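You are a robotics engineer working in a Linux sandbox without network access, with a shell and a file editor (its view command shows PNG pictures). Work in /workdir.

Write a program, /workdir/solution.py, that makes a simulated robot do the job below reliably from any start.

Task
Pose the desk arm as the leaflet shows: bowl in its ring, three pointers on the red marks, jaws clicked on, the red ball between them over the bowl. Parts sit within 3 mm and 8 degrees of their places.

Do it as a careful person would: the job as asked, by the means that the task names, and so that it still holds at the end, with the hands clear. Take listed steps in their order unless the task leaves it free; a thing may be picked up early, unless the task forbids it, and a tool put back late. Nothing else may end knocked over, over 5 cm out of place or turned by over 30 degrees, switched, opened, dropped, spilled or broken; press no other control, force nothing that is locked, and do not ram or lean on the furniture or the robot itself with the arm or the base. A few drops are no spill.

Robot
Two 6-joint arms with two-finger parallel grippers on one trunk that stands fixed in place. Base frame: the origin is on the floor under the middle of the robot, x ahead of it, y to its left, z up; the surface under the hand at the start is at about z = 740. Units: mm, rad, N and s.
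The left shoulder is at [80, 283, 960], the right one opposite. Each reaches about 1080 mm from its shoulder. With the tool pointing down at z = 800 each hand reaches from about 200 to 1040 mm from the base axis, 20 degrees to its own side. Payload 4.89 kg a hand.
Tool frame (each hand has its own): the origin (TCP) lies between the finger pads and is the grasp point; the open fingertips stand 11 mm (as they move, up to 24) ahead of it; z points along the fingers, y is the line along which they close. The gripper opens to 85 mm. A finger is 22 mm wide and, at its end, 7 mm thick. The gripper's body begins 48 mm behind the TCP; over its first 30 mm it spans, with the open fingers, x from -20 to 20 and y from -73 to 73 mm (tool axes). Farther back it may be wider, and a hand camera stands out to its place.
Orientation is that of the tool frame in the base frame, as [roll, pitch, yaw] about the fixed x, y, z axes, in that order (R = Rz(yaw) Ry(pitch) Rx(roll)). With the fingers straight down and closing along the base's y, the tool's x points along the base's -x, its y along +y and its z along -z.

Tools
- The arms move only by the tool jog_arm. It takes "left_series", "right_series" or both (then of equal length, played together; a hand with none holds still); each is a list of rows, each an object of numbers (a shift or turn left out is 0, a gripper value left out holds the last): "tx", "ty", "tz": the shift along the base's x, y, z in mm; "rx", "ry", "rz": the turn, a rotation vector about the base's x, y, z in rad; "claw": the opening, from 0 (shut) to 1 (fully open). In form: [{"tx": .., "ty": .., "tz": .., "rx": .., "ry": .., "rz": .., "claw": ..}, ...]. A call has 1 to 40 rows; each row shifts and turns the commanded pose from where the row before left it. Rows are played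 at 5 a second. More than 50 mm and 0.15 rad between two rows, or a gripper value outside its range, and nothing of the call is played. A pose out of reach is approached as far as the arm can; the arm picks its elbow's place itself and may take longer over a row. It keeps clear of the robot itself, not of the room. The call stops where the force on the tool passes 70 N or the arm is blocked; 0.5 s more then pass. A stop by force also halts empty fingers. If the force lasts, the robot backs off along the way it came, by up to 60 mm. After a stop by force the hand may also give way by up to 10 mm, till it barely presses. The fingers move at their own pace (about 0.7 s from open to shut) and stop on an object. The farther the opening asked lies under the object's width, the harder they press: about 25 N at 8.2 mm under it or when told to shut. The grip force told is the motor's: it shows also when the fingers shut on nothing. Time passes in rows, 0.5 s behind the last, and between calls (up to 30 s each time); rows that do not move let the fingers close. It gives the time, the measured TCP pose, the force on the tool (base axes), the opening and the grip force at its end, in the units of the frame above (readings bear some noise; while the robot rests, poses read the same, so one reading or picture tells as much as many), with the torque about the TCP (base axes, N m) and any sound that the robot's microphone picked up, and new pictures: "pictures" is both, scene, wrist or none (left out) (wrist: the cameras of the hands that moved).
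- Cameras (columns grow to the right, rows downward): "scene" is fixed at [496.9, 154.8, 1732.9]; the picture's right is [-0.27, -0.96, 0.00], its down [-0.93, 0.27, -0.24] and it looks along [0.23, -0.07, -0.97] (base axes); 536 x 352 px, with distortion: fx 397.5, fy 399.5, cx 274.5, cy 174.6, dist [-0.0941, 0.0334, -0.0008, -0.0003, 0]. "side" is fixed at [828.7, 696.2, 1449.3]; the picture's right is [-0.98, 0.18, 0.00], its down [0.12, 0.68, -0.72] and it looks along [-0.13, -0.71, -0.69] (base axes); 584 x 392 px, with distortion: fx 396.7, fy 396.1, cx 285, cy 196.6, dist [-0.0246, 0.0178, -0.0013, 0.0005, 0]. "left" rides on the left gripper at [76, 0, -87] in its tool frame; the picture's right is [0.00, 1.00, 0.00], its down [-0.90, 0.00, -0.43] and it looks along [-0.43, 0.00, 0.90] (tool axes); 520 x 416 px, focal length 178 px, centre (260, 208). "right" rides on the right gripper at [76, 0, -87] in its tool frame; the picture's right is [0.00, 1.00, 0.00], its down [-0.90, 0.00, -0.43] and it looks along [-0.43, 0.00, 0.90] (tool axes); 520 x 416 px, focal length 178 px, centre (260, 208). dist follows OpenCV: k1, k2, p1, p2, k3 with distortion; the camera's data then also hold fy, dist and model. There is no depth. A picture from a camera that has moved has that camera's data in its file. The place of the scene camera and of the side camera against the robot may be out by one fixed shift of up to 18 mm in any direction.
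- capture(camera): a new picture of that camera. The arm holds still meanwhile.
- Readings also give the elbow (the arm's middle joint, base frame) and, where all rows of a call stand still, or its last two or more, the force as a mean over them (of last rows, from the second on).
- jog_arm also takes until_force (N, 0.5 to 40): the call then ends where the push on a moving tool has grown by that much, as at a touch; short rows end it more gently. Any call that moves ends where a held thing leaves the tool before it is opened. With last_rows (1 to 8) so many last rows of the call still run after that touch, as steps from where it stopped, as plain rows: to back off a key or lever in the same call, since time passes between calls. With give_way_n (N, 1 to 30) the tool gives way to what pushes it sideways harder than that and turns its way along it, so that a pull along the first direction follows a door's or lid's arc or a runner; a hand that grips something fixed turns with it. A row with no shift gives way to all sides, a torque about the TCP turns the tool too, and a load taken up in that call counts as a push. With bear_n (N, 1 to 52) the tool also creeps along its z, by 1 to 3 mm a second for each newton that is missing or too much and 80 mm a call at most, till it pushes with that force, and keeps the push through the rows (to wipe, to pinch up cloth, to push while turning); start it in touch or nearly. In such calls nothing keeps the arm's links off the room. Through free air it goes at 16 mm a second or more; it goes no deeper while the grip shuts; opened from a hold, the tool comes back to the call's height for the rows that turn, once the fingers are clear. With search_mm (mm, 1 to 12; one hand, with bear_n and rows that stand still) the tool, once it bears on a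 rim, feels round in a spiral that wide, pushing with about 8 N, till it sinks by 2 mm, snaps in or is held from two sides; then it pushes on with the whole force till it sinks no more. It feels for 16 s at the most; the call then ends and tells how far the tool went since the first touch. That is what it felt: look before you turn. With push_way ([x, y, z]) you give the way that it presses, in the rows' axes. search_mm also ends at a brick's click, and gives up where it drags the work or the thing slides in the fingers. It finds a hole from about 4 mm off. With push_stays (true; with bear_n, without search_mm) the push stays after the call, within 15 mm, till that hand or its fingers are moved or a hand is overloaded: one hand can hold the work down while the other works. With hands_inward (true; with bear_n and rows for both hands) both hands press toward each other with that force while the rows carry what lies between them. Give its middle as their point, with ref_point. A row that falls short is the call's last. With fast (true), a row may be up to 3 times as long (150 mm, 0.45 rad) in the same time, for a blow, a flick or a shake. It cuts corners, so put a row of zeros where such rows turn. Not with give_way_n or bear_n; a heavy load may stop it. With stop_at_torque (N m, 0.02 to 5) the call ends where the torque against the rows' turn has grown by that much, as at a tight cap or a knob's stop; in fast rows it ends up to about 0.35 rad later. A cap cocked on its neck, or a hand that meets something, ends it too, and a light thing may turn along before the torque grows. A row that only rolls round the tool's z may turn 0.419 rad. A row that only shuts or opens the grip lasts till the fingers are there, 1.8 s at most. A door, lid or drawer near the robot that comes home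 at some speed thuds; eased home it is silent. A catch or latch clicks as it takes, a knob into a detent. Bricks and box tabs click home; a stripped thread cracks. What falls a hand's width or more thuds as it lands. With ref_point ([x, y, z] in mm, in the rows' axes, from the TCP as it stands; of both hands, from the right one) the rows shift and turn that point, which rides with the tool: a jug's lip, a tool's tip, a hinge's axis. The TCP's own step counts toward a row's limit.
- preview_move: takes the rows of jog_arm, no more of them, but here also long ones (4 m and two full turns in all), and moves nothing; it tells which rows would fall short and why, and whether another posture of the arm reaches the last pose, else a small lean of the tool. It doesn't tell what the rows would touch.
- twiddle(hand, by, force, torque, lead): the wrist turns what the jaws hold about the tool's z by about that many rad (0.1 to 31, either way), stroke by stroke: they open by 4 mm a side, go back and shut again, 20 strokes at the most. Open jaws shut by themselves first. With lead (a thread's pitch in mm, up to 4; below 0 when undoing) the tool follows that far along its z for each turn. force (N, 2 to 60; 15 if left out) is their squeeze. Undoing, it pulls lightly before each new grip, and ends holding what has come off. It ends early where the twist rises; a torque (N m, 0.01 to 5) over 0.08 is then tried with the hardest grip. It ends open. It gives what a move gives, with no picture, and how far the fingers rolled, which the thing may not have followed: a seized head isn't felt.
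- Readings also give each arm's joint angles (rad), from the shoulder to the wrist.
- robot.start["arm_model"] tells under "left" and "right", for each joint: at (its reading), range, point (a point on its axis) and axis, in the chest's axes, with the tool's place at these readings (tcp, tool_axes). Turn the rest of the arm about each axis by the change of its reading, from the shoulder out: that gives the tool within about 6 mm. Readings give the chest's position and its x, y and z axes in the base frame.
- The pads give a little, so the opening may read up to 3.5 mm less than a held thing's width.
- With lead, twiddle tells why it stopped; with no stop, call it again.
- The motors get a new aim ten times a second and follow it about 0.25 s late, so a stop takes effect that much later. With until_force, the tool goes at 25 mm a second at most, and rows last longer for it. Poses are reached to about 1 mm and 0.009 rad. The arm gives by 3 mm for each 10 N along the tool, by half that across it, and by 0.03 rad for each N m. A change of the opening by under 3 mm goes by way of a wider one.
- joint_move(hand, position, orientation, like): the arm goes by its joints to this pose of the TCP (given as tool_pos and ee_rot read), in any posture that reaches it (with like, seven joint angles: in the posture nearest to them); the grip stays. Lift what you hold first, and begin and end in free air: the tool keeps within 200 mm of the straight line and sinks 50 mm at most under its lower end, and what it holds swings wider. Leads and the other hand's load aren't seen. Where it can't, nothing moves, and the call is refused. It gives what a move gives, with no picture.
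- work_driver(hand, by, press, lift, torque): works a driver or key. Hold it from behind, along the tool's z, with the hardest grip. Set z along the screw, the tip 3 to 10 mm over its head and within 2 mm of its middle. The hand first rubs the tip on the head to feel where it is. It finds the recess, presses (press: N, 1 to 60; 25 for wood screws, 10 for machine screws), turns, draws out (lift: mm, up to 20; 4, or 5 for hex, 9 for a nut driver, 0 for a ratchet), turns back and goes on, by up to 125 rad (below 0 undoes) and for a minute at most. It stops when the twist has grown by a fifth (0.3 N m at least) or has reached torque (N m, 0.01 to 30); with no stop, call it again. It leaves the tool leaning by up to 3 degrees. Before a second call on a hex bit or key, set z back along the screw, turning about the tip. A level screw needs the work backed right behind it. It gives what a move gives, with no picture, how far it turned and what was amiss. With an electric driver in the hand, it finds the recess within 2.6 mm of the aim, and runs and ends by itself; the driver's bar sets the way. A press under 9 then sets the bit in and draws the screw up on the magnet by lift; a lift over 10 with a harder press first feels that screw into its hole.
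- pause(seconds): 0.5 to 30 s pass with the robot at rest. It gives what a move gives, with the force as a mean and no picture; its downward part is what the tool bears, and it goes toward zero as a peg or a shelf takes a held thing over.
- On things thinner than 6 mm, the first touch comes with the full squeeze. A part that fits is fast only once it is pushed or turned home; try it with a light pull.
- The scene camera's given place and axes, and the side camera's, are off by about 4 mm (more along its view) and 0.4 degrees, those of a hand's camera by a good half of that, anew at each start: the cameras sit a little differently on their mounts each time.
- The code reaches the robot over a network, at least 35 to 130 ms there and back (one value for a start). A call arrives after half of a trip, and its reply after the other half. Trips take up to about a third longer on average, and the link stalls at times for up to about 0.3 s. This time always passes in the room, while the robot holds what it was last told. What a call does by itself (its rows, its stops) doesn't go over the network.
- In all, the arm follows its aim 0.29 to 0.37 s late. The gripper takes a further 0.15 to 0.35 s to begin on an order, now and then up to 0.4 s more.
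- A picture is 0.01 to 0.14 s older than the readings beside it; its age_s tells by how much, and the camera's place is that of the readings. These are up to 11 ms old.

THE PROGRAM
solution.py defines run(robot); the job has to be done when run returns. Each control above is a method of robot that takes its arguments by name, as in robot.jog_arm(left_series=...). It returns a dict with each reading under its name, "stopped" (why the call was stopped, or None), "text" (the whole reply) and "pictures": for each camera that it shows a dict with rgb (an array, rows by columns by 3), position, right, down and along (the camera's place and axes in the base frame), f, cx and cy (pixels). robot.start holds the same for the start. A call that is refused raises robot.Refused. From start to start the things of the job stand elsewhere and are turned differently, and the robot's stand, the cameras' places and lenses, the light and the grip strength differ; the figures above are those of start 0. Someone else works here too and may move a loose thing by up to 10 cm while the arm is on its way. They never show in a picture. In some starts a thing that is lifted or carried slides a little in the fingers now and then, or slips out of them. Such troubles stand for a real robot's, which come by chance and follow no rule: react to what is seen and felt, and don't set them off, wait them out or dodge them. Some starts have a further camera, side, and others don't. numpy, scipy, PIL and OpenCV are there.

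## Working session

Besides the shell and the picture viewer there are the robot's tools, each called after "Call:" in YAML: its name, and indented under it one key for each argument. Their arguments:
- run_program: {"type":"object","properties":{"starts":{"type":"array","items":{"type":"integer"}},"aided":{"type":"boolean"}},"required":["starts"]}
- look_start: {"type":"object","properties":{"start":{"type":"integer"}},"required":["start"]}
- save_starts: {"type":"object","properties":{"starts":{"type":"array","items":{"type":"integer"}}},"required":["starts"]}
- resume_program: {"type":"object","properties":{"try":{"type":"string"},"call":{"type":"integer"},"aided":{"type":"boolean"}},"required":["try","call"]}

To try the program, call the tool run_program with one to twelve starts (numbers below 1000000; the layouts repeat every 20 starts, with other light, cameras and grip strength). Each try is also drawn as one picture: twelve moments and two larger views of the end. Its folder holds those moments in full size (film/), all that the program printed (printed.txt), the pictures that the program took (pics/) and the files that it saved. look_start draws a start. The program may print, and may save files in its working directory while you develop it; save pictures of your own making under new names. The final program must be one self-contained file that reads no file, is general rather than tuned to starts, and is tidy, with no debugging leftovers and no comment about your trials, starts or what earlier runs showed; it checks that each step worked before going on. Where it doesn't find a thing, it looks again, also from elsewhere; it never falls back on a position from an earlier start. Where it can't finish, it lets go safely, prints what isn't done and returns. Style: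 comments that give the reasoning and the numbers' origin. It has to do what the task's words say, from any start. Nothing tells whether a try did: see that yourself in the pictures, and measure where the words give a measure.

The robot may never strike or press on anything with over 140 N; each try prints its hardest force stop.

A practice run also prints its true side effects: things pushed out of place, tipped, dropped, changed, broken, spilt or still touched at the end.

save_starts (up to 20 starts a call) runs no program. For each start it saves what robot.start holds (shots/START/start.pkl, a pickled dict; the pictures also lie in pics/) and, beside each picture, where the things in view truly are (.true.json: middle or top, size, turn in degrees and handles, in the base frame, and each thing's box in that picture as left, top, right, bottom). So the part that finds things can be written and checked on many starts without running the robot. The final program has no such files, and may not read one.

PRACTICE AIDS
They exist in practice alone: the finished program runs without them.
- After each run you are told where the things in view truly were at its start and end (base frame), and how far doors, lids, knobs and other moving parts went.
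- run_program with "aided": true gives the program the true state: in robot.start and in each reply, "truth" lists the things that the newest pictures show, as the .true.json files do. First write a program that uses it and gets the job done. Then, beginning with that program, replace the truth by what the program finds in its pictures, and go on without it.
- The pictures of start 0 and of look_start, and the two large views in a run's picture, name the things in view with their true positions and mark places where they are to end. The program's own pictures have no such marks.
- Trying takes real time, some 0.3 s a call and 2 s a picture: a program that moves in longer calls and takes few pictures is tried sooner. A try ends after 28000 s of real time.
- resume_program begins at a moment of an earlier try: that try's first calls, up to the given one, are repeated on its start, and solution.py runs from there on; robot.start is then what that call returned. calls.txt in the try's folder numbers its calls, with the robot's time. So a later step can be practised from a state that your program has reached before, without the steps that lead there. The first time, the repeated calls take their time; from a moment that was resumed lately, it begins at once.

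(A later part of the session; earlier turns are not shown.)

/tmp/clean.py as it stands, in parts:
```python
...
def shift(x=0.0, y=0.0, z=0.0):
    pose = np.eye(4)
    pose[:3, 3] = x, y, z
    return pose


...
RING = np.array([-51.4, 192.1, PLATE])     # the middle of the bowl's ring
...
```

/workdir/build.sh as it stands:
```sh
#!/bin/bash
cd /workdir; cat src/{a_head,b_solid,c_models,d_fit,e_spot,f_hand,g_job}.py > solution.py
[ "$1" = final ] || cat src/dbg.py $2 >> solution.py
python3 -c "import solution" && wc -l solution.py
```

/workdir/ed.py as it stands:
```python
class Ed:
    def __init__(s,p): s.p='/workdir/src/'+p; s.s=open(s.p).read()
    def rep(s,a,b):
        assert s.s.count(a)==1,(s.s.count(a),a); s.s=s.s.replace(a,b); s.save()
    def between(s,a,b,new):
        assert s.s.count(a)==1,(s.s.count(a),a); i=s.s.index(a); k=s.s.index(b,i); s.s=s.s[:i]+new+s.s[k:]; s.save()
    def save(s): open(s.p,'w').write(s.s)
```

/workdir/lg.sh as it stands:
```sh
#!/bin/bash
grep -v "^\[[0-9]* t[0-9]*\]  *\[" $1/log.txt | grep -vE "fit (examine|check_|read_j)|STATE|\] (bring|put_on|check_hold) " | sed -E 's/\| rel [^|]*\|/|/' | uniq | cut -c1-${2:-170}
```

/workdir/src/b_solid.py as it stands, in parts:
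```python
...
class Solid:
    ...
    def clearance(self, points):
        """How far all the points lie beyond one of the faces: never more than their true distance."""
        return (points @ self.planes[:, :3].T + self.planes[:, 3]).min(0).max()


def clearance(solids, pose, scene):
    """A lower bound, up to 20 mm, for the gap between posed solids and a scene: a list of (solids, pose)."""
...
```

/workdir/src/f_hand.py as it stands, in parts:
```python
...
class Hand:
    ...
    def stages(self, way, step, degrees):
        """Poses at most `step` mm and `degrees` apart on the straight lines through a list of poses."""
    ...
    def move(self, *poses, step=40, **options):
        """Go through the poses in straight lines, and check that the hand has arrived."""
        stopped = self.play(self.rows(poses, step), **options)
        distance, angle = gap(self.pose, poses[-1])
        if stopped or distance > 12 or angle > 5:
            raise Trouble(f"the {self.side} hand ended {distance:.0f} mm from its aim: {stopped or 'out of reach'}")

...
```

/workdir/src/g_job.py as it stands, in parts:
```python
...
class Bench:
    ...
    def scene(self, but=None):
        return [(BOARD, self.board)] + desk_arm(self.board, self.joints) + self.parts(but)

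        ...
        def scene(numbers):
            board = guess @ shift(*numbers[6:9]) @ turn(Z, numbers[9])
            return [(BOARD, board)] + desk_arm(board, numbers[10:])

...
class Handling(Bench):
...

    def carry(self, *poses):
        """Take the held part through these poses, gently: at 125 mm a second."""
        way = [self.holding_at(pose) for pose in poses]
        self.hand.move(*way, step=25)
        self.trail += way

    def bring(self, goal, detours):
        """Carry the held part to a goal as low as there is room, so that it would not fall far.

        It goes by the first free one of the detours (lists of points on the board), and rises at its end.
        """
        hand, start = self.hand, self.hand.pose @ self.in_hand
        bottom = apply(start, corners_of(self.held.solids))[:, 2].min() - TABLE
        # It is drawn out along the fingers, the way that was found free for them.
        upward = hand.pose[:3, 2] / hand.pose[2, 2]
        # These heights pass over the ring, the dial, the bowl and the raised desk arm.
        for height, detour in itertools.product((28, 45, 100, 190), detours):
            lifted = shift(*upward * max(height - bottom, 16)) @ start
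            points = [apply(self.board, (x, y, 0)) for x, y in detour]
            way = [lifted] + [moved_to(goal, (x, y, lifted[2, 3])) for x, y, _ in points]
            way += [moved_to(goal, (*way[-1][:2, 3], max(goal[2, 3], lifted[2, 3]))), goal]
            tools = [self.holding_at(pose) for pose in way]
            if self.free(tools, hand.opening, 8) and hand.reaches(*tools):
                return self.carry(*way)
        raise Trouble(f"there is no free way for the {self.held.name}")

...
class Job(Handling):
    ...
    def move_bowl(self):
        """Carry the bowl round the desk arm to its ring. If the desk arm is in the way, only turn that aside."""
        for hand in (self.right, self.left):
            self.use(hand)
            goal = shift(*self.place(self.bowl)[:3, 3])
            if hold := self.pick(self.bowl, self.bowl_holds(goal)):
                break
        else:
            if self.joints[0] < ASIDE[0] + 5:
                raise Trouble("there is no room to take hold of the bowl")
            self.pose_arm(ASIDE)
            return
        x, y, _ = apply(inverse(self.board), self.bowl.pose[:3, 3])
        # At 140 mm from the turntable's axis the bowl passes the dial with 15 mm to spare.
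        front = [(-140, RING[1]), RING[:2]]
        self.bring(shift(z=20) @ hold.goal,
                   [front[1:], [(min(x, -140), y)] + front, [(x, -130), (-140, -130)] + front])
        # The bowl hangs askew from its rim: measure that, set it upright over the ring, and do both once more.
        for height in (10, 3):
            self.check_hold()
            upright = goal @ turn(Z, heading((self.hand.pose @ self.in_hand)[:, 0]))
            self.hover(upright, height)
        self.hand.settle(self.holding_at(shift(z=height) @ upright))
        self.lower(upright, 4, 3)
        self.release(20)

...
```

Call:
resume_program:
  try: "061_start423"
  call: 58
  aided: true

```text
start 423: the program ran to its end; ended at 119 s after 13 calls; force stops 0; side effects: ta bowl is still touched; picture: runs/063_start423/film.png
truly, at the start (base frame, mm): target bowl middle [841.0, -267.0, 778.0], turned 21.0 degrees; red trial ball middle [865.0, 255.0, 758.0], turned 90.0 degrees; orange jaw middle [605.0, 205.0, 748.0], turned 143.0 degrees; white jaw middle [791.0, 236.0, 748.0], turned -108.0 degrees; arm turntable middle [764.0, -104.0, 794.0], turned to -30.0 degrees (shut -60.0, open 75.0); upper arm link middle [801.0, -41.0, 810.0], turned to -0.0 degrees (shut -5.0, open 100.0); forearm link middle [842.0, 29.0, 809.0], turned to 0.0 degrees (shut -20.0, open 90.0); green trial ball middle [865.0, 305.0, 758.0], turned 90.0 degrees; yellow trial ball middle [865.0, 205.0, 758.0], turned 90.0 degrees; green bus lead middle [753.0, 551.0, 743.0]
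truly, at the end (base frame, mm): target bowl middle [716.0, 64.0, 797.0], turned 4.0 degrees; red trial ball middle [865.0, 255.0, 758.0], turned 90.0 degrees; orange jaw middle [605.0, 205.0, 748.0], turned 143.0 degrees; white jaw middle [791.0, 236.0, 748.0], turned -108.0 degrees; upper arm link middle [801.0, -41.0, 810.0], turned to -0.0 degrees (shut -5.0, open 100.0); forearm link middle [842.0, 29.0, 809.0], turned to 0.0 degrees (shut -20.0, open 90.0); arm turntable middle [764.0, -104.0, 794.0], turned to -30.0 degrees (shut -60.0, open 75.0); yellow trial ball middle [865.0, 205.0, 758.0], turned 90.0 degrees; green trial ball middle [865.0, 305.0, 758.0], turned 90.0 degrees; leaflet middle [1045.0, 212.0, 873.0], turned -86.0 degrees
truly, parts that move: arm turntable turns from -60 (shut) to 75 (open) degrees: -30 at the start, -30 to -30 on the way, -30 at the end; upper arm link turns from -5 (shut) to 100 (open) degrees: -0 at the start, -0 to -0 on the way, -0 at the end; forearm link turns from -20 (shut) to 90 (open) degrees: 0 at the start, 0 to 0 on the way, 0 at the end
0 [746.5, -270.7, 836.5] [0.4, 0.1, -1.2] 4.7 [([808.0, -272.0, 805.0], 18.0, 1)] None
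3 [675.3, -269.3, 837.4] [-0.9, -0.3, -0.2] 4.7 [([737.0, -271.0, 805.0], 18.0, 1)] None
6 [607.6, -270.6, 838.6] [-1.0, 0.1, -1.0] 4.7 [([669.0, -272.0, 806.0], 18.0, 1)] None
9 [561.5, -247.5, 838.0] [-0.9, 0.9, 0.0] 4.7 [([623.0, -249.0, 806.0], 18.0, 1)] None
12 [562.0, -176.5, 838.2] [0.9, 0.5, -0.7] 4.7 [([623.0, -178.0, 806.0], 18.0, 1)] None
15 [561.4, -102.4, 837.9] [-0.2, -0.2, -0.9] 4.7 [([623.0, -104.0, 806.0], 18.0, 1)] None
18 [558.8, -31.2, 838.8] [-0.5, -0.1, -0.1] 2.9 [([625.0, -47.0, 787.0], 7.0, 19)] None
21 [560.0, 40.2, 837.7] [-1.8, -1.5, 3.4] 2.9 [([627.0, 21.0, 789.0], 5.0, 22)] None
24 [576.0, 90.2, 843.5] [-18.9, -1.2, 17.7] 3.5 [([642.0, 68.0, 796.0], 4.0, 24)] None
27 [647.2, 85.7, 841.5] [-0.8, 0.3, 6.5] 3.5 [([715.0, 63.0, 797.0], 5.0, 27)] None
30 [648.7, 86.4, 841.5] [-0.4, -1.1, 4.8] 3.5 [([716.0, 64.0, 797.0], 4.0, 27)] None
```

```bash
cd /workdir; python3 - <<'E'
from ed import Ed
e=Ed('g_job.py')
e.between('    def carry(self, *poses):','    def bring(self','''    def carry(self, *poses):
        """Take the held part through these poses, at 125 mm a second. It may slide 20 mm out of the fingers
        at any moment; so on a leg that passes something that closely, go slowly and stop at a touch."""
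        hand = self.hand
        for goal in map(self.holding_at, poses):
            nearest = min(clearance(self.held.solids, pose @ self.in_hand, self.scene())
                          for pose in hand.stages([hand.pose, goal], 20, 10))
            hand.move(goal, step=25, **{"until_force": 6} if nearest < 25 else {})
            self.trail.append(goal)

''')
e.rep('''        # At 140 mm from the turntable's axis the bowl passes the dial with 15 mm to spare.
        front = [(-140, RING[1]), RING[:2]]
        self.bring(shift(z=20) @ hold.goal,
                   [front[1:], [(min(x, -140), y)] + front, [(x, -130), (-140, -130)] + front])
''','''        # Even if it slid down, the bowl would miss the plate 160 mm before the turntable's axis and 130 beside
        # it, and the ring if it crosses 32 mm over the plate.
        front = (-160, RING[1])
        self.bring(shift(z=32) @ hold.goal, [[], [(min(x, -160), y), front], [(x, -130), (-160, -130), front]])
''')
E
sed -n '/def bring/,/def hover/p' src/g_job.py; sed -n '/^def clearance/,/^$/p' src/b_solid.py; cat src/b_solid.py | sed -n 1,90p
```

```text
    def bring(self, goal, detours):
        """Carry the held part to a goal as low as there is room, so that it would not fall far.

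        It goes by the first free one of the detours (lists of points on the board), and rises at its end.
        """
        hand, start = self.hand, self.hand.pose @ self.in_hand
        bottom = apply(start, corners_of(self.held.solids))[:, 2].min() - TABLE
        # It is drawn out along the fingers, the way that was found free for them.
        upward = hand.pose[:3, 2] / hand.pose[2, 2]
        # These heights pass over the ring, the dial, the bowl and the raised desk arm.
        for height, detour in itertools.product((28, 45, 100, 190), detours):
            lifted = shift(*upward * max(height - bottom, 16)) @ start
            points = [apply(self.board, (x, y, 0)) for x, y in detour]
            way = [lifted] + [moved_to(goal, (x, y, lifted[2, 3])) for x, y, _ in points]
            way += [moved_to(goal, (*way[-1][:2, 3], max(goal[2, 3], lifted[2, 3]))), goal]
            tools = [self.holding_at(pose) for pose in way]
            if self.free(tools, hand.opening, 8) and hand.reaches(*tools):
                return self.carry(*way)
        raise Trouble(f"there is no free way for the {self.held.name}")

    def hover(self, pose, height):
def clearance(solids, pose, scene):
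    """A lower bound, up to 20 mm, for the gap between posed solids and a scene: a list of (solids, pose)."""
    least = 20
    for pieces, other in scene:
        there = inverse(other) @ pose
        corners = apply(there, corners_of(solids))
        for b in pieces:
            if b.clearance(corners) < least:
                back = apply(inverse(there), b.corners)
                least = min(least, *(max(a.clearance(back), b.clearance(apply(there, a.corners))) for a in solids))
    return least

# ---------------------------------------------------------------- solid models

class Solid:
    """A convex piece of a part, given by its corners.

    edges: "all" (outline and creases), "outline", or "none" for a rough piece that is only in the way.
    """

    def __init__(self, corners, edges="all"):
        self.corners = np.asarray(corners, float)
        self.edges = edges
        hull = ConvexHull(self.corners)
        self.faces = hull.equations
        self.planes = np.unique(self.faces.round(5), axis=0)
        shared = [(f, g, k) for f, row in enumerate(hull.neighbors) for k, g in enumerate(row) if f < g]
        self.sides = np.array([(f, g) for f, g, _ in shared])
        self.ends = np.array([self.corners[np.delete(hull.simplices[f], k)] for f, _, k in shared])
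        bend = np.prod(self.faces[self.sides, :3], axis=1).sum(1)
        # Faces that meet at under 60 degrees are facets of a round surface and show no edge.
        self.crease = (bend < 0.5) & (edges == "all")

    def seen_edges(self, eye):
        facing = (self.faces[:, :3] @ eye + self.faces[:, 3] > 0)[self.sides].sum(1)
        return self.ends[((facing == 1) | (facing == 2) & self.crease) & (self.edges != "none")]

    def hides(self, eye, points):
        """Whether the lines from the eye to the points meet this piece, with a margin if it is rough."""
        outside = self.planes[:, :3] @ eye + self.planes[:, 3] - (1.5 if self.edges == "none" else 0.05)
        rate = (points - eye) @ self.planes[:, :3].T + 1e-9
        cross = -outside / rate
        return np.where(rate < 0, cross, 0).max(1).clip(0) < np.where(rate > 0, cross, 1).min(1).clip(max=1)

    def clearance(self, points):
        """How far all the points lie beyond one of the faces: never more than their true distance."""
        return (points @ self.planes[:, :3].T + self.planes[:, 3]).min(0).max()


def clearance(solids, pose, scene):
    """A lower bound, up to 20 mm, for the gap between posed solids and a scene: a list of (solids, pose)."""
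    least = 20
    for pieces, other in scene:
        there = inverse(other) @ pose
        corners = apply(there, corners_of(solids))
        for b in pieces:
            if b.clearance(corners) < least:
                back = apply(inverse(there), b.corners)
                least = min(least, *(max(a.clearance(back), b.clearance(apply(there, a.corners))) for a in solids))
    return least


def corners_of(solids):
    return np.vstack([solid.corners for solid in solids])


def box(xs, ys, zs, edges="all"):
    return Solid(list(itertools.product(xs, ys, zs)), edges)


def circle(radius, centre=(0, 0), count=48):
    angles = np.linspace(0, 2 * np.pi, count, endpoint=False)
    return np.asarray(centre) + radius * np.column_stack([np.cos(angles), np.sin(angles)])


def slab(outline, zs, edges="all"):
    """An outline in the x-y plane, drawn out along z."""
    return Solid([(x, y, z) for x, y in outline for z in zs], edges)


def cheek(outline, ys, edges="all"):
    """An outline in the x-z plane, drawn out along y."""
    return Solid([(x, y, z) for x, z in outline for y in ys], edges)


def wedge(angle, tip, foot, width):
    """The outline of a pointer or mark on a dial, with its tip and foot at these radii."""
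    along = np.array([np.cos(np.radians(angle)), np.sin(np.radians(angle))])
    across = np.array([-along[1], along[0]]) * width / 2
    return [tip * along, foot * along + across, foot * along - across]


def strap(length, radius):
    """The outline of a link with round ends."""
    return np.vstack([circle(radius, (x, 0), 20) for x in (0, length)])


def lathed(profile, count=40):
    """A body round the z axis, from pairs of height and radius."""
    return Solid([(x, y, z) for z, radius in profile for x, y in circle(radius, count=count)], "outline")
```

```bash
cd /workdir; python3 - <<'E'
from ed import Ed
e=Ed('g_job.py')
e.between('    def carry(self, *poses):','    def bring(self','''    def carry(self, *poses):
        """Take the held part through these poses, at 125 mm a second. It may slide 20 mm out along the fingers
        at any moment; on a leg where it could then catch on something, go slowly and stop at a touch."""
        hand, slid = self.hand, shift(z=20) @ self.in_hand
        for goal in map(self.holding_at, poses):
            nearest = min(clearance(self.held.solids, pose @ slid, self.scene())
                          for pose in hand.stages([hand.pose, goal], 20, 10))
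            guard = {"until_force": 6} if nearest < 10 else {}
            hand.move(goal, step=25, **guard)
            self.trail.append(goal)

''')
e.between('        # Even if it slid down','        # The bowl hangs askew','''        # Even if it slides down, the bowl misses the plate 160 mm before the turntable's axis and 130 beside it,
        # and it misses the ring if it crosses 32 mm over the plate.
        front = (-160, RING[1])
        self.bring(shift(z=32) @ hold.goal,
                   [[RING[:2]], [(min(x, -160), y), front], [(x, -130), (-160, -130), front]])
''')
E
./build.sh
```

```text
1514 solution.py
```

Call:
run_program:
  starts: [423,421,457,1008,1010,1013,1018,404,405,414]
  aided: true

```text
start 423: the program ran to its end; ended at 620 s after 377 calls; force stops 0; side effects: none; picture: runs/064_start423/film.png
truly, at the start (base frame, mm): target bowl middle [841.0, -267.0, 778.0], turned 21.0 degrees; red trial ball middle [865.0, 255.0, 758.0], turned 90.0 degrees; orange jaw middle [605.0, 205.0, 748.0], turned 143.0 degrees; white jaw middle [791.0, 236.0, 748.0], turned -108.0 degrees; arm turntable middle [764.0, -104.0, 794.0], turned to -30.0 degrees (shut -60.0, open 75.0); upper arm link middle [801.0, -41.0, 810.0], turned to -0.0 degrees (shut -5.0, open 100.0); forearm link middle [842.0, 29.0, 809.0], turned to 0.0 degrees (shut -20.0, open 90.0); green trial ball middle [865.0, 305.0, 758.0], turned 90.0 degrees; yellow trial ball middle [865.0, 205.0, 758.0], turned 90.0 degrees; green bus lead middle [753.0, 551.0, 743.0]
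truly, at the end (base frame, mm): target bowl middle [713.0, 88.0, 786.0], turned 19.0 degrees; red trial ball middle [714.0, 87.0, 889.0], turned 106.0 degrees; orange jaw middle [701.0, 65.0, 881.0], turned 135.0 degrees; white jaw middle [735.0, 73.0, 881.0], turned 136.0 degrees
truly, parts that move: arm turntable turns from -60 (shut) to 75 (open) degrees: -30 at the start, -30.2 to 15.9 on the way, 15 at the end; upper arm link turns from -5 (shut) to 100 (open) degrees: -0 at the start, -0 to 45.7 on the way, 45.2 at the end; forearm link turns from -20 (shut) to 90 (open) degrees: 0 at the start, -1.6 to 46 on the way, 45.6 at the end
[377] real 477 cpu 60 pics 78

start 421: the program ran to its end; ended at 862 s after 535 calls; force stops 0; side effects: none; picture: runs/064_start421/film.png
truly, at the start (base frame, mm): target bowl middle [812.0, -354.0, 778.0], turned 159.0 degrees; red trial ball middle [915.0, 205.0, 758.0], turned 90.0 degrees; orange jaw middle [722.0, 201.0, 748.0], turned 109.0 degrees; white jaw middle [846.0, 198.0, 748.0], turned 137.0 degrees; green bus lead middle [803.0, 500.0, 743.0]; arm turntable middle [814.0, -155.0, 794.0], turned to -30.0 degrees (shut -60.0, open 75.0); upper arm link middle [851.0, -91.0, 810.0], turned to -0.0 degrees (shut -5.0, open 100.0); green trial ball middle [915.0, 255.0, 758.0], turned 90.0 degrees; green bus plug middle [904.0, 474.0, 747.0], turned -90.0 degrees; white bus lead middle [803.0, 630.0, 743.0]; green bus plug middle [904.0, 526.0, 747.0], turned -90.0 degrees; forearm link middle [892.0, -21.0, 809.0], turned to 0.0 degrees (shut -20.0, open 90.0); yellow trial ball middle [915.0, 155.0, 758.0], turned 90.0 degrees
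truly, at the end (base frame, mm): target bowl middle [764.0, 39.0, 786.0], turned 159.0 degrees; red trial ball middle [764.0, 37.0, 888.0], turned 100.0 degrees; orange jaw middle [752.0, 15.0, 880.0], turned 134.0 degrees; white jaw middle [786.0, 23.0, 880.0], turned 134.0 degrees
truly, parts that move: arm turntable turns from -60 (shut) to 75 (open) degrees: -30 at the start, -30.1 to 15.5 on the way, 14.8 at the end; upper arm link turns from -5 (shut) to 100 (open) degrees: -0 at the start, -0 to 45.4 on the way, 44.7 at the end; forearm link turns from -20 (shut) to 90 (open) degrees: 0 at the start, -2.7 to 46.9 on the way, 45.3 at the end
[535] real 667 cpu 83 pics 104

start 457: the program ran to its end; ended at 944 s after 577 calls; force stops 0; side effects: none; picture: runs/064_start457/film.png
truly, at the start (base frame, mm): target bowl middle [833.0, -326.0, 778.0], turned -110.0 degrees; red trial ball middle [915.0, 205.0, 758.0], turned 90.0 degrees; orange jaw middle [773.0, 175.0, 748.0], turned 100.0 degrees; white jaw middle [831.0, 186.0, 748.0], turned 109.0 degrees; arm turntable middle [814.0, -154.0, 794.0], turned to -30.0 degrees (shut -60.0, open 75.0); upper arm link middle [851.0, -91.0, 810.0], turned to -0.0 degrees (shut -5.0, open 100.0); forearm link middle [892.0, -21.0, 809.0], turned to 0.0 degrees (shut -20.0, open 90.0); green bus lead middle [803.0, 501.0, 743.0]
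truly, at the end (base frame, mm): target bowl middle [764.0, 37.0, 786.0], turned -105.0 degrees; red trial ball middle [764.0, 37.0, 890.0], turned 105.0 degrees; orange jaw middle [752.0, 14.0, 882.0], turned 135.0 degrees; white jaw middle [785.0, 23.0, 882.0], turned 135.0 degrees
truly, parts that move: arm turntable turns from -60 (shut) to 75 (open) degrees: -30 at the start, -30.3 to 15.8 on the way, 15 at the end; upper arm link turns from -5 (shut) to 100 (open) degrees: -0 at the start, -0.1 to 48.5 on the way, 45.4 at the end; forearm link turns from -20 (shut) to 90 (open) degrees: 0 at the start, -1.8 to 45.6 on the way, 45.3 at the end
[69] Trouble: the right hand ended 2 mm from its aim: stopped in row 9 (right hand): the held thing left the tool; 
[101] Trouble: the right hand ended 80 mm from its aim: stopped in row 2 (right hand): the held thing left the tool;
[197] Trouble: the hold on the forearm has twisted
[318] Trouble: the left hand ended 4 mm from its aim: stopped in row 8 (left hand): the held thing left the tool; th
[577] real 705 cpu 106 pics 110

start 1008: the program ran to its end; ended at 854 s after 493 calls; force stops 0; side effects: none; picture: runs/064_start1008/film.png
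truly, at the start (base frame, mm): target bowl middle [948.0, -307.0, 778.0], turned -84.0 degrees; red trial ball middle [915.0, 305.0, 758.0], turned 90.0 degrees; orange jaw middle [696.0, 262.0, 748.0], turned 137.0 degrees; white jaw middle [806.0, 295.0, 748.0], turned 121.0 degrees; arm turntable middle [814.0, -55.0, 794.0], turned to -30.0 degrees (shut -60.0, open 75.0); upper arm link middle [851.0, 9.0, 810.0], turned to -0.0 degrees (shut -5.0, open 100.0); green trial ball middle [915.0, 355.0, 758.0], turned 90.0 degrees; yellow trial ball middle [915.0, 255.0, 758.0], turned 90.0 degrees; green bus lead middle [803.0, 600.0, 743.0]; forearm link middle [892.0, 79.0, 809.0], turned to 0.0 degrees (shut -20.0, open 90.0); green bus plug middle [904.0, 574.0, 747.0], turned -90.0 degrees
truly, at the end (base frame, mm): target bowl middle [764.0, 138.0, 786.0], turned -83.0 degrees; red trial ball middle [764.0, 137.0, 889.0], turned 106.0 degrees; orange jaw middle [752.0, 115.0, 882.0], turned 135.0 degrees; white jaw middle [785.0, 123.0, 882.0], turned 135.0 degrees
truly, parts that move: arm turntable turns from -60 (shut) to 75 (open) degrees: -30 at the start, -30.3 to 16.1 on the way, 15 at the end; upper arm link turns from -5 (shut) to 100 (open) degrees: -0 at the start, -0 to 45.2 on the way, 45.1 at the end; forearm link turns from -20 (shut) to 90 (open) degrees: 0 at the start, -1.1 to 47.6 on the way, 45.1 at the end
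[176] Trouble: the orange jaw does not sit right in the fingers
[493] real 669 cpu 118 pics 94

start 1010: the program ran to its end; ended at 683 s after 419 calls; force stops 0; side effects: none; picture: runs/064_start1010/film.png
truly, at the start (base frame, mm): target bowl middle [745.0, -301.0, 778.0], turned 122.0 degrees; red trial ball middle [815.0, 255.0, 758.0], turned 90.0 degrees; orange jaw middle [611.0, 232.0, 748.0], turned 106.0 degrees; white jaw middle [723.0, 261.0, 748.0], turned 112.0 degrees; arm turntable middle [714.0, -105.0, 794.0], turned to -30.0 degrees (shut -60.0, open 75.0); upper arm link middle [751.0, -41.0, 810.0], turned to -0.0 degrees (shut -5.0, open 100.0); forearm link middle [792.0, 29.0, 809.0], turned to 0.0 degrees (shut -20.0, open 90.0); green trial ball middle [815.0, 305.0, 758.0], turned 90.0 degrees; green bus lead middle [703.0, 550.0, 743.0]; yellow trial ball middle [815.0, 205.0, 758.0], turned 90.0 degrees
truly, at the end (base frame, mm): target bowl middle [664.0, 87.0, 786.0], turned 118.0 degrees; red trial ball middle [663.0, 87.0, 890.0], turned 106.0 degrees; orange jaw middle [651.0, 65.0, 882.0], turned 135.0 degrees; white jaw middle [685.0, 73.0, 882.0], turned 135.0 degrees
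truly, parts that move: arm turntable turns from -60 (shut) to 75 (open) degrees: -30 at the start, -30.2 to 15.5 on the way, 15 at the end; upper arm link turns from -5 (shut) to 100 (open) degrees: -0 at the start, -0 to 44.9 on the way, 44.8 at the end; forearm link turns from -20 (shut) to 90 (open) degrees: 0 at the start, -1.2 to 44.9 on the way, 44.5 at the end
[419] real 535 cpu 59 pics 81

start 1013: the program ran to its end; ended at 753 s after 447 calls; force stops 0; side effects: none; picture: runs/064_start1013/film.png
truly, at the start (base frame, mm): target bowl middle [644.0, -292.0, 778.0], turned -140.0 degrees; red trial ball middle [815.0, 255.0, 758.0], turned 90.0 degrees; orange jaw middle [541.0, 183.0, 748.0], turned 113.0 degrees; white jaw middle [678.0, 226.0, 748.0], turned 151.0 degrees; arm turntable middle [714.0, -105.0, 794.0], turned to -30.0 degrees (shut -60.0, open 75.0); upper arm link middle [751.0, -41.0, 810.0], turned to -0.0 degrees (shut -5.0, open 100.0); forearm link middle [792.0, 29.0, 809.0], turned to 0.0 degrees (shut -20.0, open 90.0); yellow trial ball middle [815.0, 205.0, 758.0], turned 90.0 degrees; green trial ball middle [815.0, 305.0, 758.0], turned 90.0 degrees
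truly, at the end (base frame, mm): target bowl middle [665.0, 87.0, 786.0], turned -141.0 degrees; red trial ball middle [664.0, 87.0, 889.0], turned 103.0 degrees; orange jaw middle [652.0, 65.0, 882.0], turned 135.0 degrees; white jaw middle [685.0, 73.0, 882.0], turned 135.0 degrees
truly, parts that move: arm turntable turns from -60 (shut) to 75 (open) degrees: -30 at the start, -30.4 to 15.5 on the way, 14.9 at the end; upper arm link turns from -5 (shut) to 100 (open) degrees: -0 at the start, -0.1 to 45.6 on the way, 45 at the end; forearm link turns from -20 (shut) to 90 (open) degrees: 0 at the start, -1.4 to 45.9 on the way, 45 at the end
[248] Trouble: the left hand ended 12 mm from its aim: stopped in row 7 (left hand): the held thing left the tool; t
[295] Trouble: the left hand ended 107 mm from its aim: out of reach
[447] real 566 cpu 75 pics 89

start 1018: the program ran to its end; ended at 651 s after 379 calls; force stops 0; side effects: none; picture: runs/064_start1018/film.png
truly, at the start (base frame, mm): target bowl middle [635.0, -312.0, 778.0], turned 85.0 degrees; red trial ball middle [815.0, 205.0, 758.0], turned 90.0 degrees; orange jaw middle [645.0, 185.0, 748.0], turned 142.0 degrees; white jaw middle [736.0, 177.0, 748.0], turned 131.0 degrees; arm turntable middle [714.0, -155.0, 794.0], turned to -30.0 degrees (shut -60.0, open 75.0); upper arm link middle [751.0, -91.0, 810.0], turned to -0.0 degrees (shut -5.0, open 100.0); forearm link middle [792.0, -21.0, 809.0], turned to 0.0 degrees (shut -20.0, open 90.0); yellow trial ball middle [815.0, 155.0, 758.0], turned 90.0 degrees; green trial ball middle [815.0, 255.0, 758.0], turned 90.0 degrees
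truly, at the end (base frame, mm): target bowl middle [664.0, 37.0, 786.0], turned 87.0 degrees; red trial ball middle [662.0, 37.0, 888.0], turned 107.0 degrees; orange jaw middle [651.0, 14.0, 881.0], turned 136.0 degrees; white jaw middle [684.0, 23.0, 881.0], turned 136.0 degrees
truly, parts that move: arm turntable turns from -60 (shut) to 75 (open) degrees: -30 at the start, -30 to 15.9 on the way, 15.2 at the end; upper arm link turns from -5 (shut) to 100 (open) degrees: -0 at the start, -0.1 to 45 on the way, 44.9 at the end; forearm link turns from -20 (shut) to 90 (open) degrees: 0 at the start, -2.2 to 45.9 on the way, 45.4 at the end
[379] real 484 cpu 66 pics 79

start 404: the program ran to its end; ended at 744 s after 448 calls; force stops 0; side effects: none; picture: runs/064_start404/film.png
truly, at the start (base frame, mm): target bowl middle [687.0, -308.0, 778.0], turned 62.0 degrees; red trial ball middle [815.0, 205.0, 758.0], turned 90.0 degrees; orange jaw middle [634.0, 174.0, 748.0], turned 106.0 degrees; white jaw middle [744.0, 190.0, 748.0], turned 126.0 degrees; arm turntable middle [714.0, -155.0, 794.0], turned to -30.0 degrees (shut -60.0, open 75.0); upper arm link middle [751.0, -91.0, 810.0], turned to -0.0 degrees (shut -5.0, open 100.0); green bus lead middle [703.0, 500.0, 743.0]; green trial ball middle [815.0, 255.0, 758.0], turned 90.0 degrees; forearm link middle [792.0, -21.0, 809.0], turned to 0.0 degrees (shut -20.0, open 90.0); yellow trial ball middle [815.0, 155.0, 758.0], turned 90.0 degrees; green bus plug middle [804.0, 474.0, 747.0], turned -90.0 degrees; green bus plug middle [804.0, 526.0, 747.0], turned -90.0 degrees
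truly, at the end (base frame, mm): target bowl middle [665.0, 38.0, 786.0], turned 64.0 degrees; red trial ball middle [663.0, 37.0, 889.0], turned 105.0 degrees; orange jaw middle [651.0, 14.0, 882.0], turned 135.0 degrees; white jaw middle [684.0, 23.0, 882.0], turned 136.0 degrees
truly, parts that move: arm turntable turns from -60 (shut) to 75 (open) degrees: -30 at the start, -30.2 to 15.4 on the way, 15.2 at the end; upper arm link turns from -5 (shut) to 100 (open) degrees: -0 at the start, -0 to 46.2 on the way, 45 at the end; forearm link turns from -20 (shut) to 90 (open) degrees: 0 at the start, -1.9 to 45.2 on the way, 45 at the end
[266] Trouble: the white jaw is no longer where it was seen
[448] real 585 cpu 73 pics 97

start 405: the program ran to its end; ended at 920 s after 548 calls; force stops 0; side effects: none; picture: runs/064_start405/film.png
truly, at the start (base frame, mm): target bowl middle [657.0, -248.0, 778.0], turned 80.0 degrees; red trial ball middle [765.0, 305.0, 758.0], turned 90.0 degrees; orange jaw middle [604.0, 312.0, 748.0], turned 111.0 degrees; white jaw middle [683.0, 260.0, 748.0], turned 122.0 degrees; arm turntable middle [664.0, -55.0, 794.0], turned to -30.0 degrees (shut -60.0, open 75.0); upper arm link middle [701.0, 9.0, 810.0], turned to -0.0 degrees (shut -5.0, open 100.0); forearm link middle [742.0, 79.0, 809.0], turned to 0.0 degrees (shut -20.0, open 90.0); green trial ball middle [765.0, 355.0, 758.0], turned 90.0 degrees; yellow trial ball middle [765.0, 255.0, 758.0], turned 90.0 degrees; green bus lead middle [653.0, 600.0, 743.0]; green bus plug middle [754.0, 574.0, 747.0], turned -90.0 degrees
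truly, at the end (base frame, mm): target bowl middle [613.0, 137.0, 786.0], turned 81.0 degrees; red trial ball middle [613.0, 136.0, 890.0], turned 103.0 degrees; orange jaw middle [601.0, 114.0, 882.0], turned 135.0 degrees; white jaw middle [634.0, 122.0, 882.0], turned 135.0 degrees; green bus lead middle [653.0, 600.0, 743.0]
truly, parts that move: arm turntable turns from -60 (shut) to 75 (open) degrees: -30 at the start, -30.3 to 15.8 on the way, 15.4 at the end; upper arm link turns from -5 (shut) to 100 (open) degrees: -0 at the start, -0 to 45.6 on the way, 45.6 at the end; forearm link turns from -20 (shut) to 90 (open) degrees: 0 at the start, -1.6 to 45.7 on the way, 45.7 at the end
[235] Trouble: the left hand ended 140 mm from its aim: stopped in row 3 (left hand): the held thing left the tool; 
[548] real 689 cpu 78 pics 101

start 414: the program ran to its end; ended at 675 s after 400 calls; force stops 0; side effects: none; picture: runs/064_start414/film.png
truly, at the start (base frame, mm): target bowl middle [733.0, -291.0, 778.0], turned -9.0 degrees; red trial ball middle [715.0, 205.0, 758.0], turned 90.0 degrees; orange jaw middle [447.0, 129.0, 748.0], turned 104.0 degrees; white jaw middle [584.0, 174.0, 748.0], turned 120.0 degrees; arm turntable middle [614.0, -155.0, 794.0], turned to -30.0 degrees (shut -60.0, open 75.0); green trial ball middle [715.0, 255.0, 758.0], turned 90.0 degrees; yellow trial ball middle [715.0, 155.0, 758.0], turned 90.0 degrees; upper arm link middle [651.0, -91.0, 810.0], turned to -0.0 degrees (shut -5.0, open 100.0); forearm link middle [692.0, -21.0, 809.0], turned to 0.0 degrees (shut -20.0, open 90.0); leaflet middle [905.0, 154.0, 873.0], turned -83.0 degrees; green bus lead middle [603.0, 500.0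, 743.0]; green bus plug middle [704.0, 474.0, 747.0], turned -90.0 degrees
truly, at the end (base frame, mm): target bowl middle [564.0, 37.0, 786.0], turned -11.0 degrees; red trial ball middle [564.0, 37.0, 888.0], turned 104.0 degrees; orange jaw middle [552.0, 15.0, 881.0], turned 135.0 degrees; white jaw middle [586.0, 23.0, 881.0], turned 135.0 degrees; green bus lead middle [603.0, 500.0, 743.0]; white bus lead middle [603.0, 630.0, 743.0]
truly, parts that move: arm turntable turns from -60 (shut) to 75 (open) degrees: -30 at the start, -30.1 to 15.7 on the way, 14.8 at the end; upper arm link turns from -5 (shut) to 100 (open) degrees: -0 at the start, -0 to 45.1 on the way, 45 at the end; forearm link turns from -20 (shut) to 90 (open) degrees: 0 at the start, -2.1 to 45.5 on the way, 45.3 at the end
[400] real 515 cpu 63 pics 84
```

```bash
cd /workdir; ./lg.sh runs/064_start1013 230 | sed -n '/^\[24[0-9] /,/^\[33[0-9] /p' | head -40; echo; ./lg.sh runs/064_start457 200 | sed -n 5,32p
```

```text
[244 t403] pick white jaw  [-1.14  0.28 27.15] rpy [179.8   0.2   0.3] op 18.2
[248 t409]     jog_arm stopped in row 7 (left hand): the held thing left the tool; the commanded pose is now the measured one []
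[248 t409] Trouble: the left hand ended 12 mm from its aim: stopped in row 7 (left hand): the held thing left the tool; the commanded pose is now the measured one
[262 t442] examine white jaw True [638.81 226.55 748.7 ] rpy [ 90.    6.  177.4] | true [616.0, 236.0, 749.0] 177.0 90
[262 t442] seated white jaw False 
[274 t463] pick white jaw  [ 3.52 24.08 20.15] rpy [-128.    -0.2  -90.1] op 68.0
[277 t470]     jog_arm None ['left hand out of reach, approached as far as the arm can: row 22 (row 22: joint 6 at its end (1 is at the shoulder); short by 2.0 mm and 0.052 rad)']
[278 t471]     jog_arm None ['left hand out of reach, approached as far as the arm can: row 1 (row 1: joint 6 at its end (1 is at the shoulder); short by 3.0 mm and 0.052 rad)']
[291 t491] lower  [ 0.19 -0.04  0.26] F [1.2 0.3 3.7]
[293 t495] set_aside white jaw True 
[295 t496]     jog_arm None ['left hand out of reach, approached as far as the arm can: row 2 (row 2: joint 6 at its end (1 is at the shoulder); short by 12.0 mm and 0.017 rad)']
[295 t496] Trouble: the left hand ended 107 mm from its aim: out of reach
[303 t512] examine white jaw True [622.61 225.75 739.43] rpy [ 0.1  0.1 90.5] | true [620.0, 249.0, 748.0] 120.0 0
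[303 t512] seated white jaw False 
[312 t529] pick white jaw  [-1.64  0.1  27.38] rpy [179.9   0.1  -0.2] op 18.3
[335 t566]     jog_arm None ['heard: snap']

[45 t72] calibrate True right [ 816.67 -154.66  740.61] rpy [0.  0.  0.1]
[54 t89] examine bowl True [ 834.63 -325.61  740.44] rpy [ 0.4 -0.3 80. ] | true [833.0, -326.0, 778.0] -110.0 0
[54 t89] bowl_placed False 
[66 t109] pick bowl  [ -0.54 -41.56  83.45] rpy [-179.9  -15.3  -90.2] op 4.6
[69 t114]     jog_arm stopped in row 9 (right hand): the held thing left the tool; the commanded pose is now the measured one []
[69 t114] Trouble: the right hand ended 2 mm from its aim: stopped in row 9 (right hand): the held thing left the tool; the commanded pose is now the measured one
[83 t139] examine bowl True [ 727.21 -330.33  740.14] rpy [ 0.2 -0.  80. ] | true [726.0, -330.0, 778.0] -116.0 0
[83 t139] bowl_placed False 
[95 t161] pick bowl  [  0.62 -43.05  83.46] rpy [-180.   -15.3  -90. ] op 2.9
[101 t184]     jog_arm stopped in row 2 (right hand): the held thing left the tool; the commanded pose is now the measured one []
[101 t184] Trouble: the right hand ended 80 mm from its aim: stopped in row 2 (right hand): the held thing left the tool; the commanded pose is now the measured one
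[115 t210] examine bowl True [655.84  36.21 740.35] rpy [ 0.3  0.1 80. ] | true [655.0, 36.0, 778.0] -106.0 0
[115 t210] bowl_placed False 
[127 t231] pick bowl  [  0.8  -42.04  83.48] rpy [180.  -15.4 -89.9] op 5.7
[147 t260] lower  [-0.56 -0.23  0.77] F [-0.1  0.   4.1]
[149 t264] move_bowl  
[155 t275] examine bowl True [765.39  37.07 748.  ] rpy [0.2 0.2 0.2] | true [764.0, 37.0, 786.0] -105.0 0
[155 t275] bowl_placed True 
[164 t286] arm_posed False 
[187 t320] lead  right [-29.84  44.7   -1.42] F [ -1.2  -3.3 -19.3] M [0.45 0.09 0.07]
[197 t331] Trouble: the hold on the forearm has twisted
[208 t358] arm_posed False 
[218 t376] lead  right [-30.27  43.73  35.6 ] F [-1.2 -1.8  0. ] M [-0.42  0.32 -0.18]
[221 t378] lead  right [-30.01  42.59  40.38] F [4.3 2.2 0.1] M [ 0.59 -0.24  0.  ]
[248 t414] lead  right [15.12 44.96 44.57] F [-4.8 19.   0. ] M [0.8  0.27 0.03]
[250 t419] pose_arm  
[256 t428] arm_posed False 
[271 t453] lead  right [15.85 48.39 44.23] F [-0.9  0.1 -0.2] M [ 0.07 -0.33 -0.02]
```

```bash
cd /workdir; grep -E "fit read_joints|lead|Trouble|STATE pose|arm_posed" runs/064_start457/log.txt | grep -v "STATE arm" | sed -n '/^\[256 /,$p' | cut -c1-130 | head -70; python3 t37.py runs/064_start457 | sed -n 14,50p
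```

```text
[256 t428]   fit read_joints [52, 53] [15.85 48.39 44.23] 0.88 [15.8, 48.5, 44.8]
[256 t428] arm_posed False 
[256 t428] STATE pose_arm 
[271 t453] lead  right [15.85 48.39 44.23] F [-0.9  0.1 -0.2] M [ 0.07 -0.33 -0.02]
[271 t453] lead  right [15.85 48.39 44.23] F [-0.9  0.1 -0.2] M [ 0.07 -0.33 -0.02]
[274 t455]   fit read_joints [54] [15.22 44.96 44.77] 0.89 [15.3, 44.9, 45.0]
[274 t455] lead  right [15.22 44.96 44.77] F [ 1.1 -2.5  0.8] M [0.12 0.24 0.06]
[282 t468]   fit read_joints [55, 56] [15.26 44.88 44.52] 0.86 [15.2, 44.9, 45.0]
[282 t468] arm_posed True 
[293 t487]   fit read_joints [57, 58] [15.42 44.8  44.51] 0.93 [15.2, 44.9, 45.0]
[318 t534] Trouble: the left hand ended 4 mm from its aim: stopped in row 8 (left hand): the held thing left the tool; the command
[381 t631]   fit read_joints [71, 72] [15.84 44.65 45.16] 0.92 [15.7, 44.6, 45.4]
[443 t732]   fit read_joints [81, 82] [15.99 44.38 45.25] 0.91 [15.8, 44.3, 45.5]
[456 t750] arm_posed False 
[456 t750] STATE pose_arm 
[464 t768]   fit read_joints [87, 88] [15.83 44.2  45.16] 0.86 [15.8, 44.3, 45.5]
[479 t791] lead  right [15.83 44.2  45.16] F [-2.3 -0.4 -0.2] M [ 0.04 -0.08 -0.18]
[479 t791] lead  right [15.83 44.2  45.16] F [-2.3 -0.4 -0.2] M [ 0.04 -0.08 -0.18]
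[482 t792]   fit read_joints [89] [14.95 44.07 45.  ] 0.78 [15.0, 44.4, 45.5]
[485 t794]   fit read_joints [90] [14.86 44.27 44.58] 0.75 [14.8, 44.7, 45.4]
[488 t796]   fit read_joints [91] [15.21 45.02 44.8 ] 0.77 [15.1, 45.3, 45.3]
[488 t796] lead  right [15.21 45.02 44.8 ] F [-2.9  5.3 -5.7] M [ 0.27 -0.14 -0.11]
[496 t813]   fit read_joints [92, 93] [14.94 45.41 45.22] 0.82 [15.0, 45.4, 45.3]
[496 t813] arm_posed True 
[509 t831]   fit read_joints [94, 95] [15.11 45.51 45.45] 0.89 [15.0, 45.4, 45.3]
[557 t909]   fit read_joints [102, 103] [15.11 45.44 45.24] 0.92 [15.0, 45.4, 45.3]
[569 t929] arm_posed True 
[575 t938] arm_posed True 
49 right [15.2 44.4 43.9] [56.   1.8 21.8] [796.1   5.8  11.9]
50 right [15.2 44.7 44.4] [56.2  2.  21.8] [796.3   6.1  11.9]
51 right [15.3 45.  44.7] [56.2  1.8 21.9] [797.    6.3  11.8]
54 right [15.3 44.9 45. ] [54.5 -0.  18.3] [840.2  -0.2  -0.1]
89 right [15.  44.4 45.5] [51.5  1.2 15.6] [838.3  -1.   -0.1]
90 right [14.8 44.7 45.4] [51.3  1.3 16.1] [837.8  -1.6  -0.1]
91 right [15.1 45.3 45.3] [51.3  1.1 16.6] [837.6  -1.4  -0.2]
runs/064_start457 [ 816.7 -154.7] max reach [902.4  10.2  11.2] pitch range -0.0 10.0
```

```bash
cd /workdir; cp -r src old/src_016; ./build.sh
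```

```text
1514 solution.py
```

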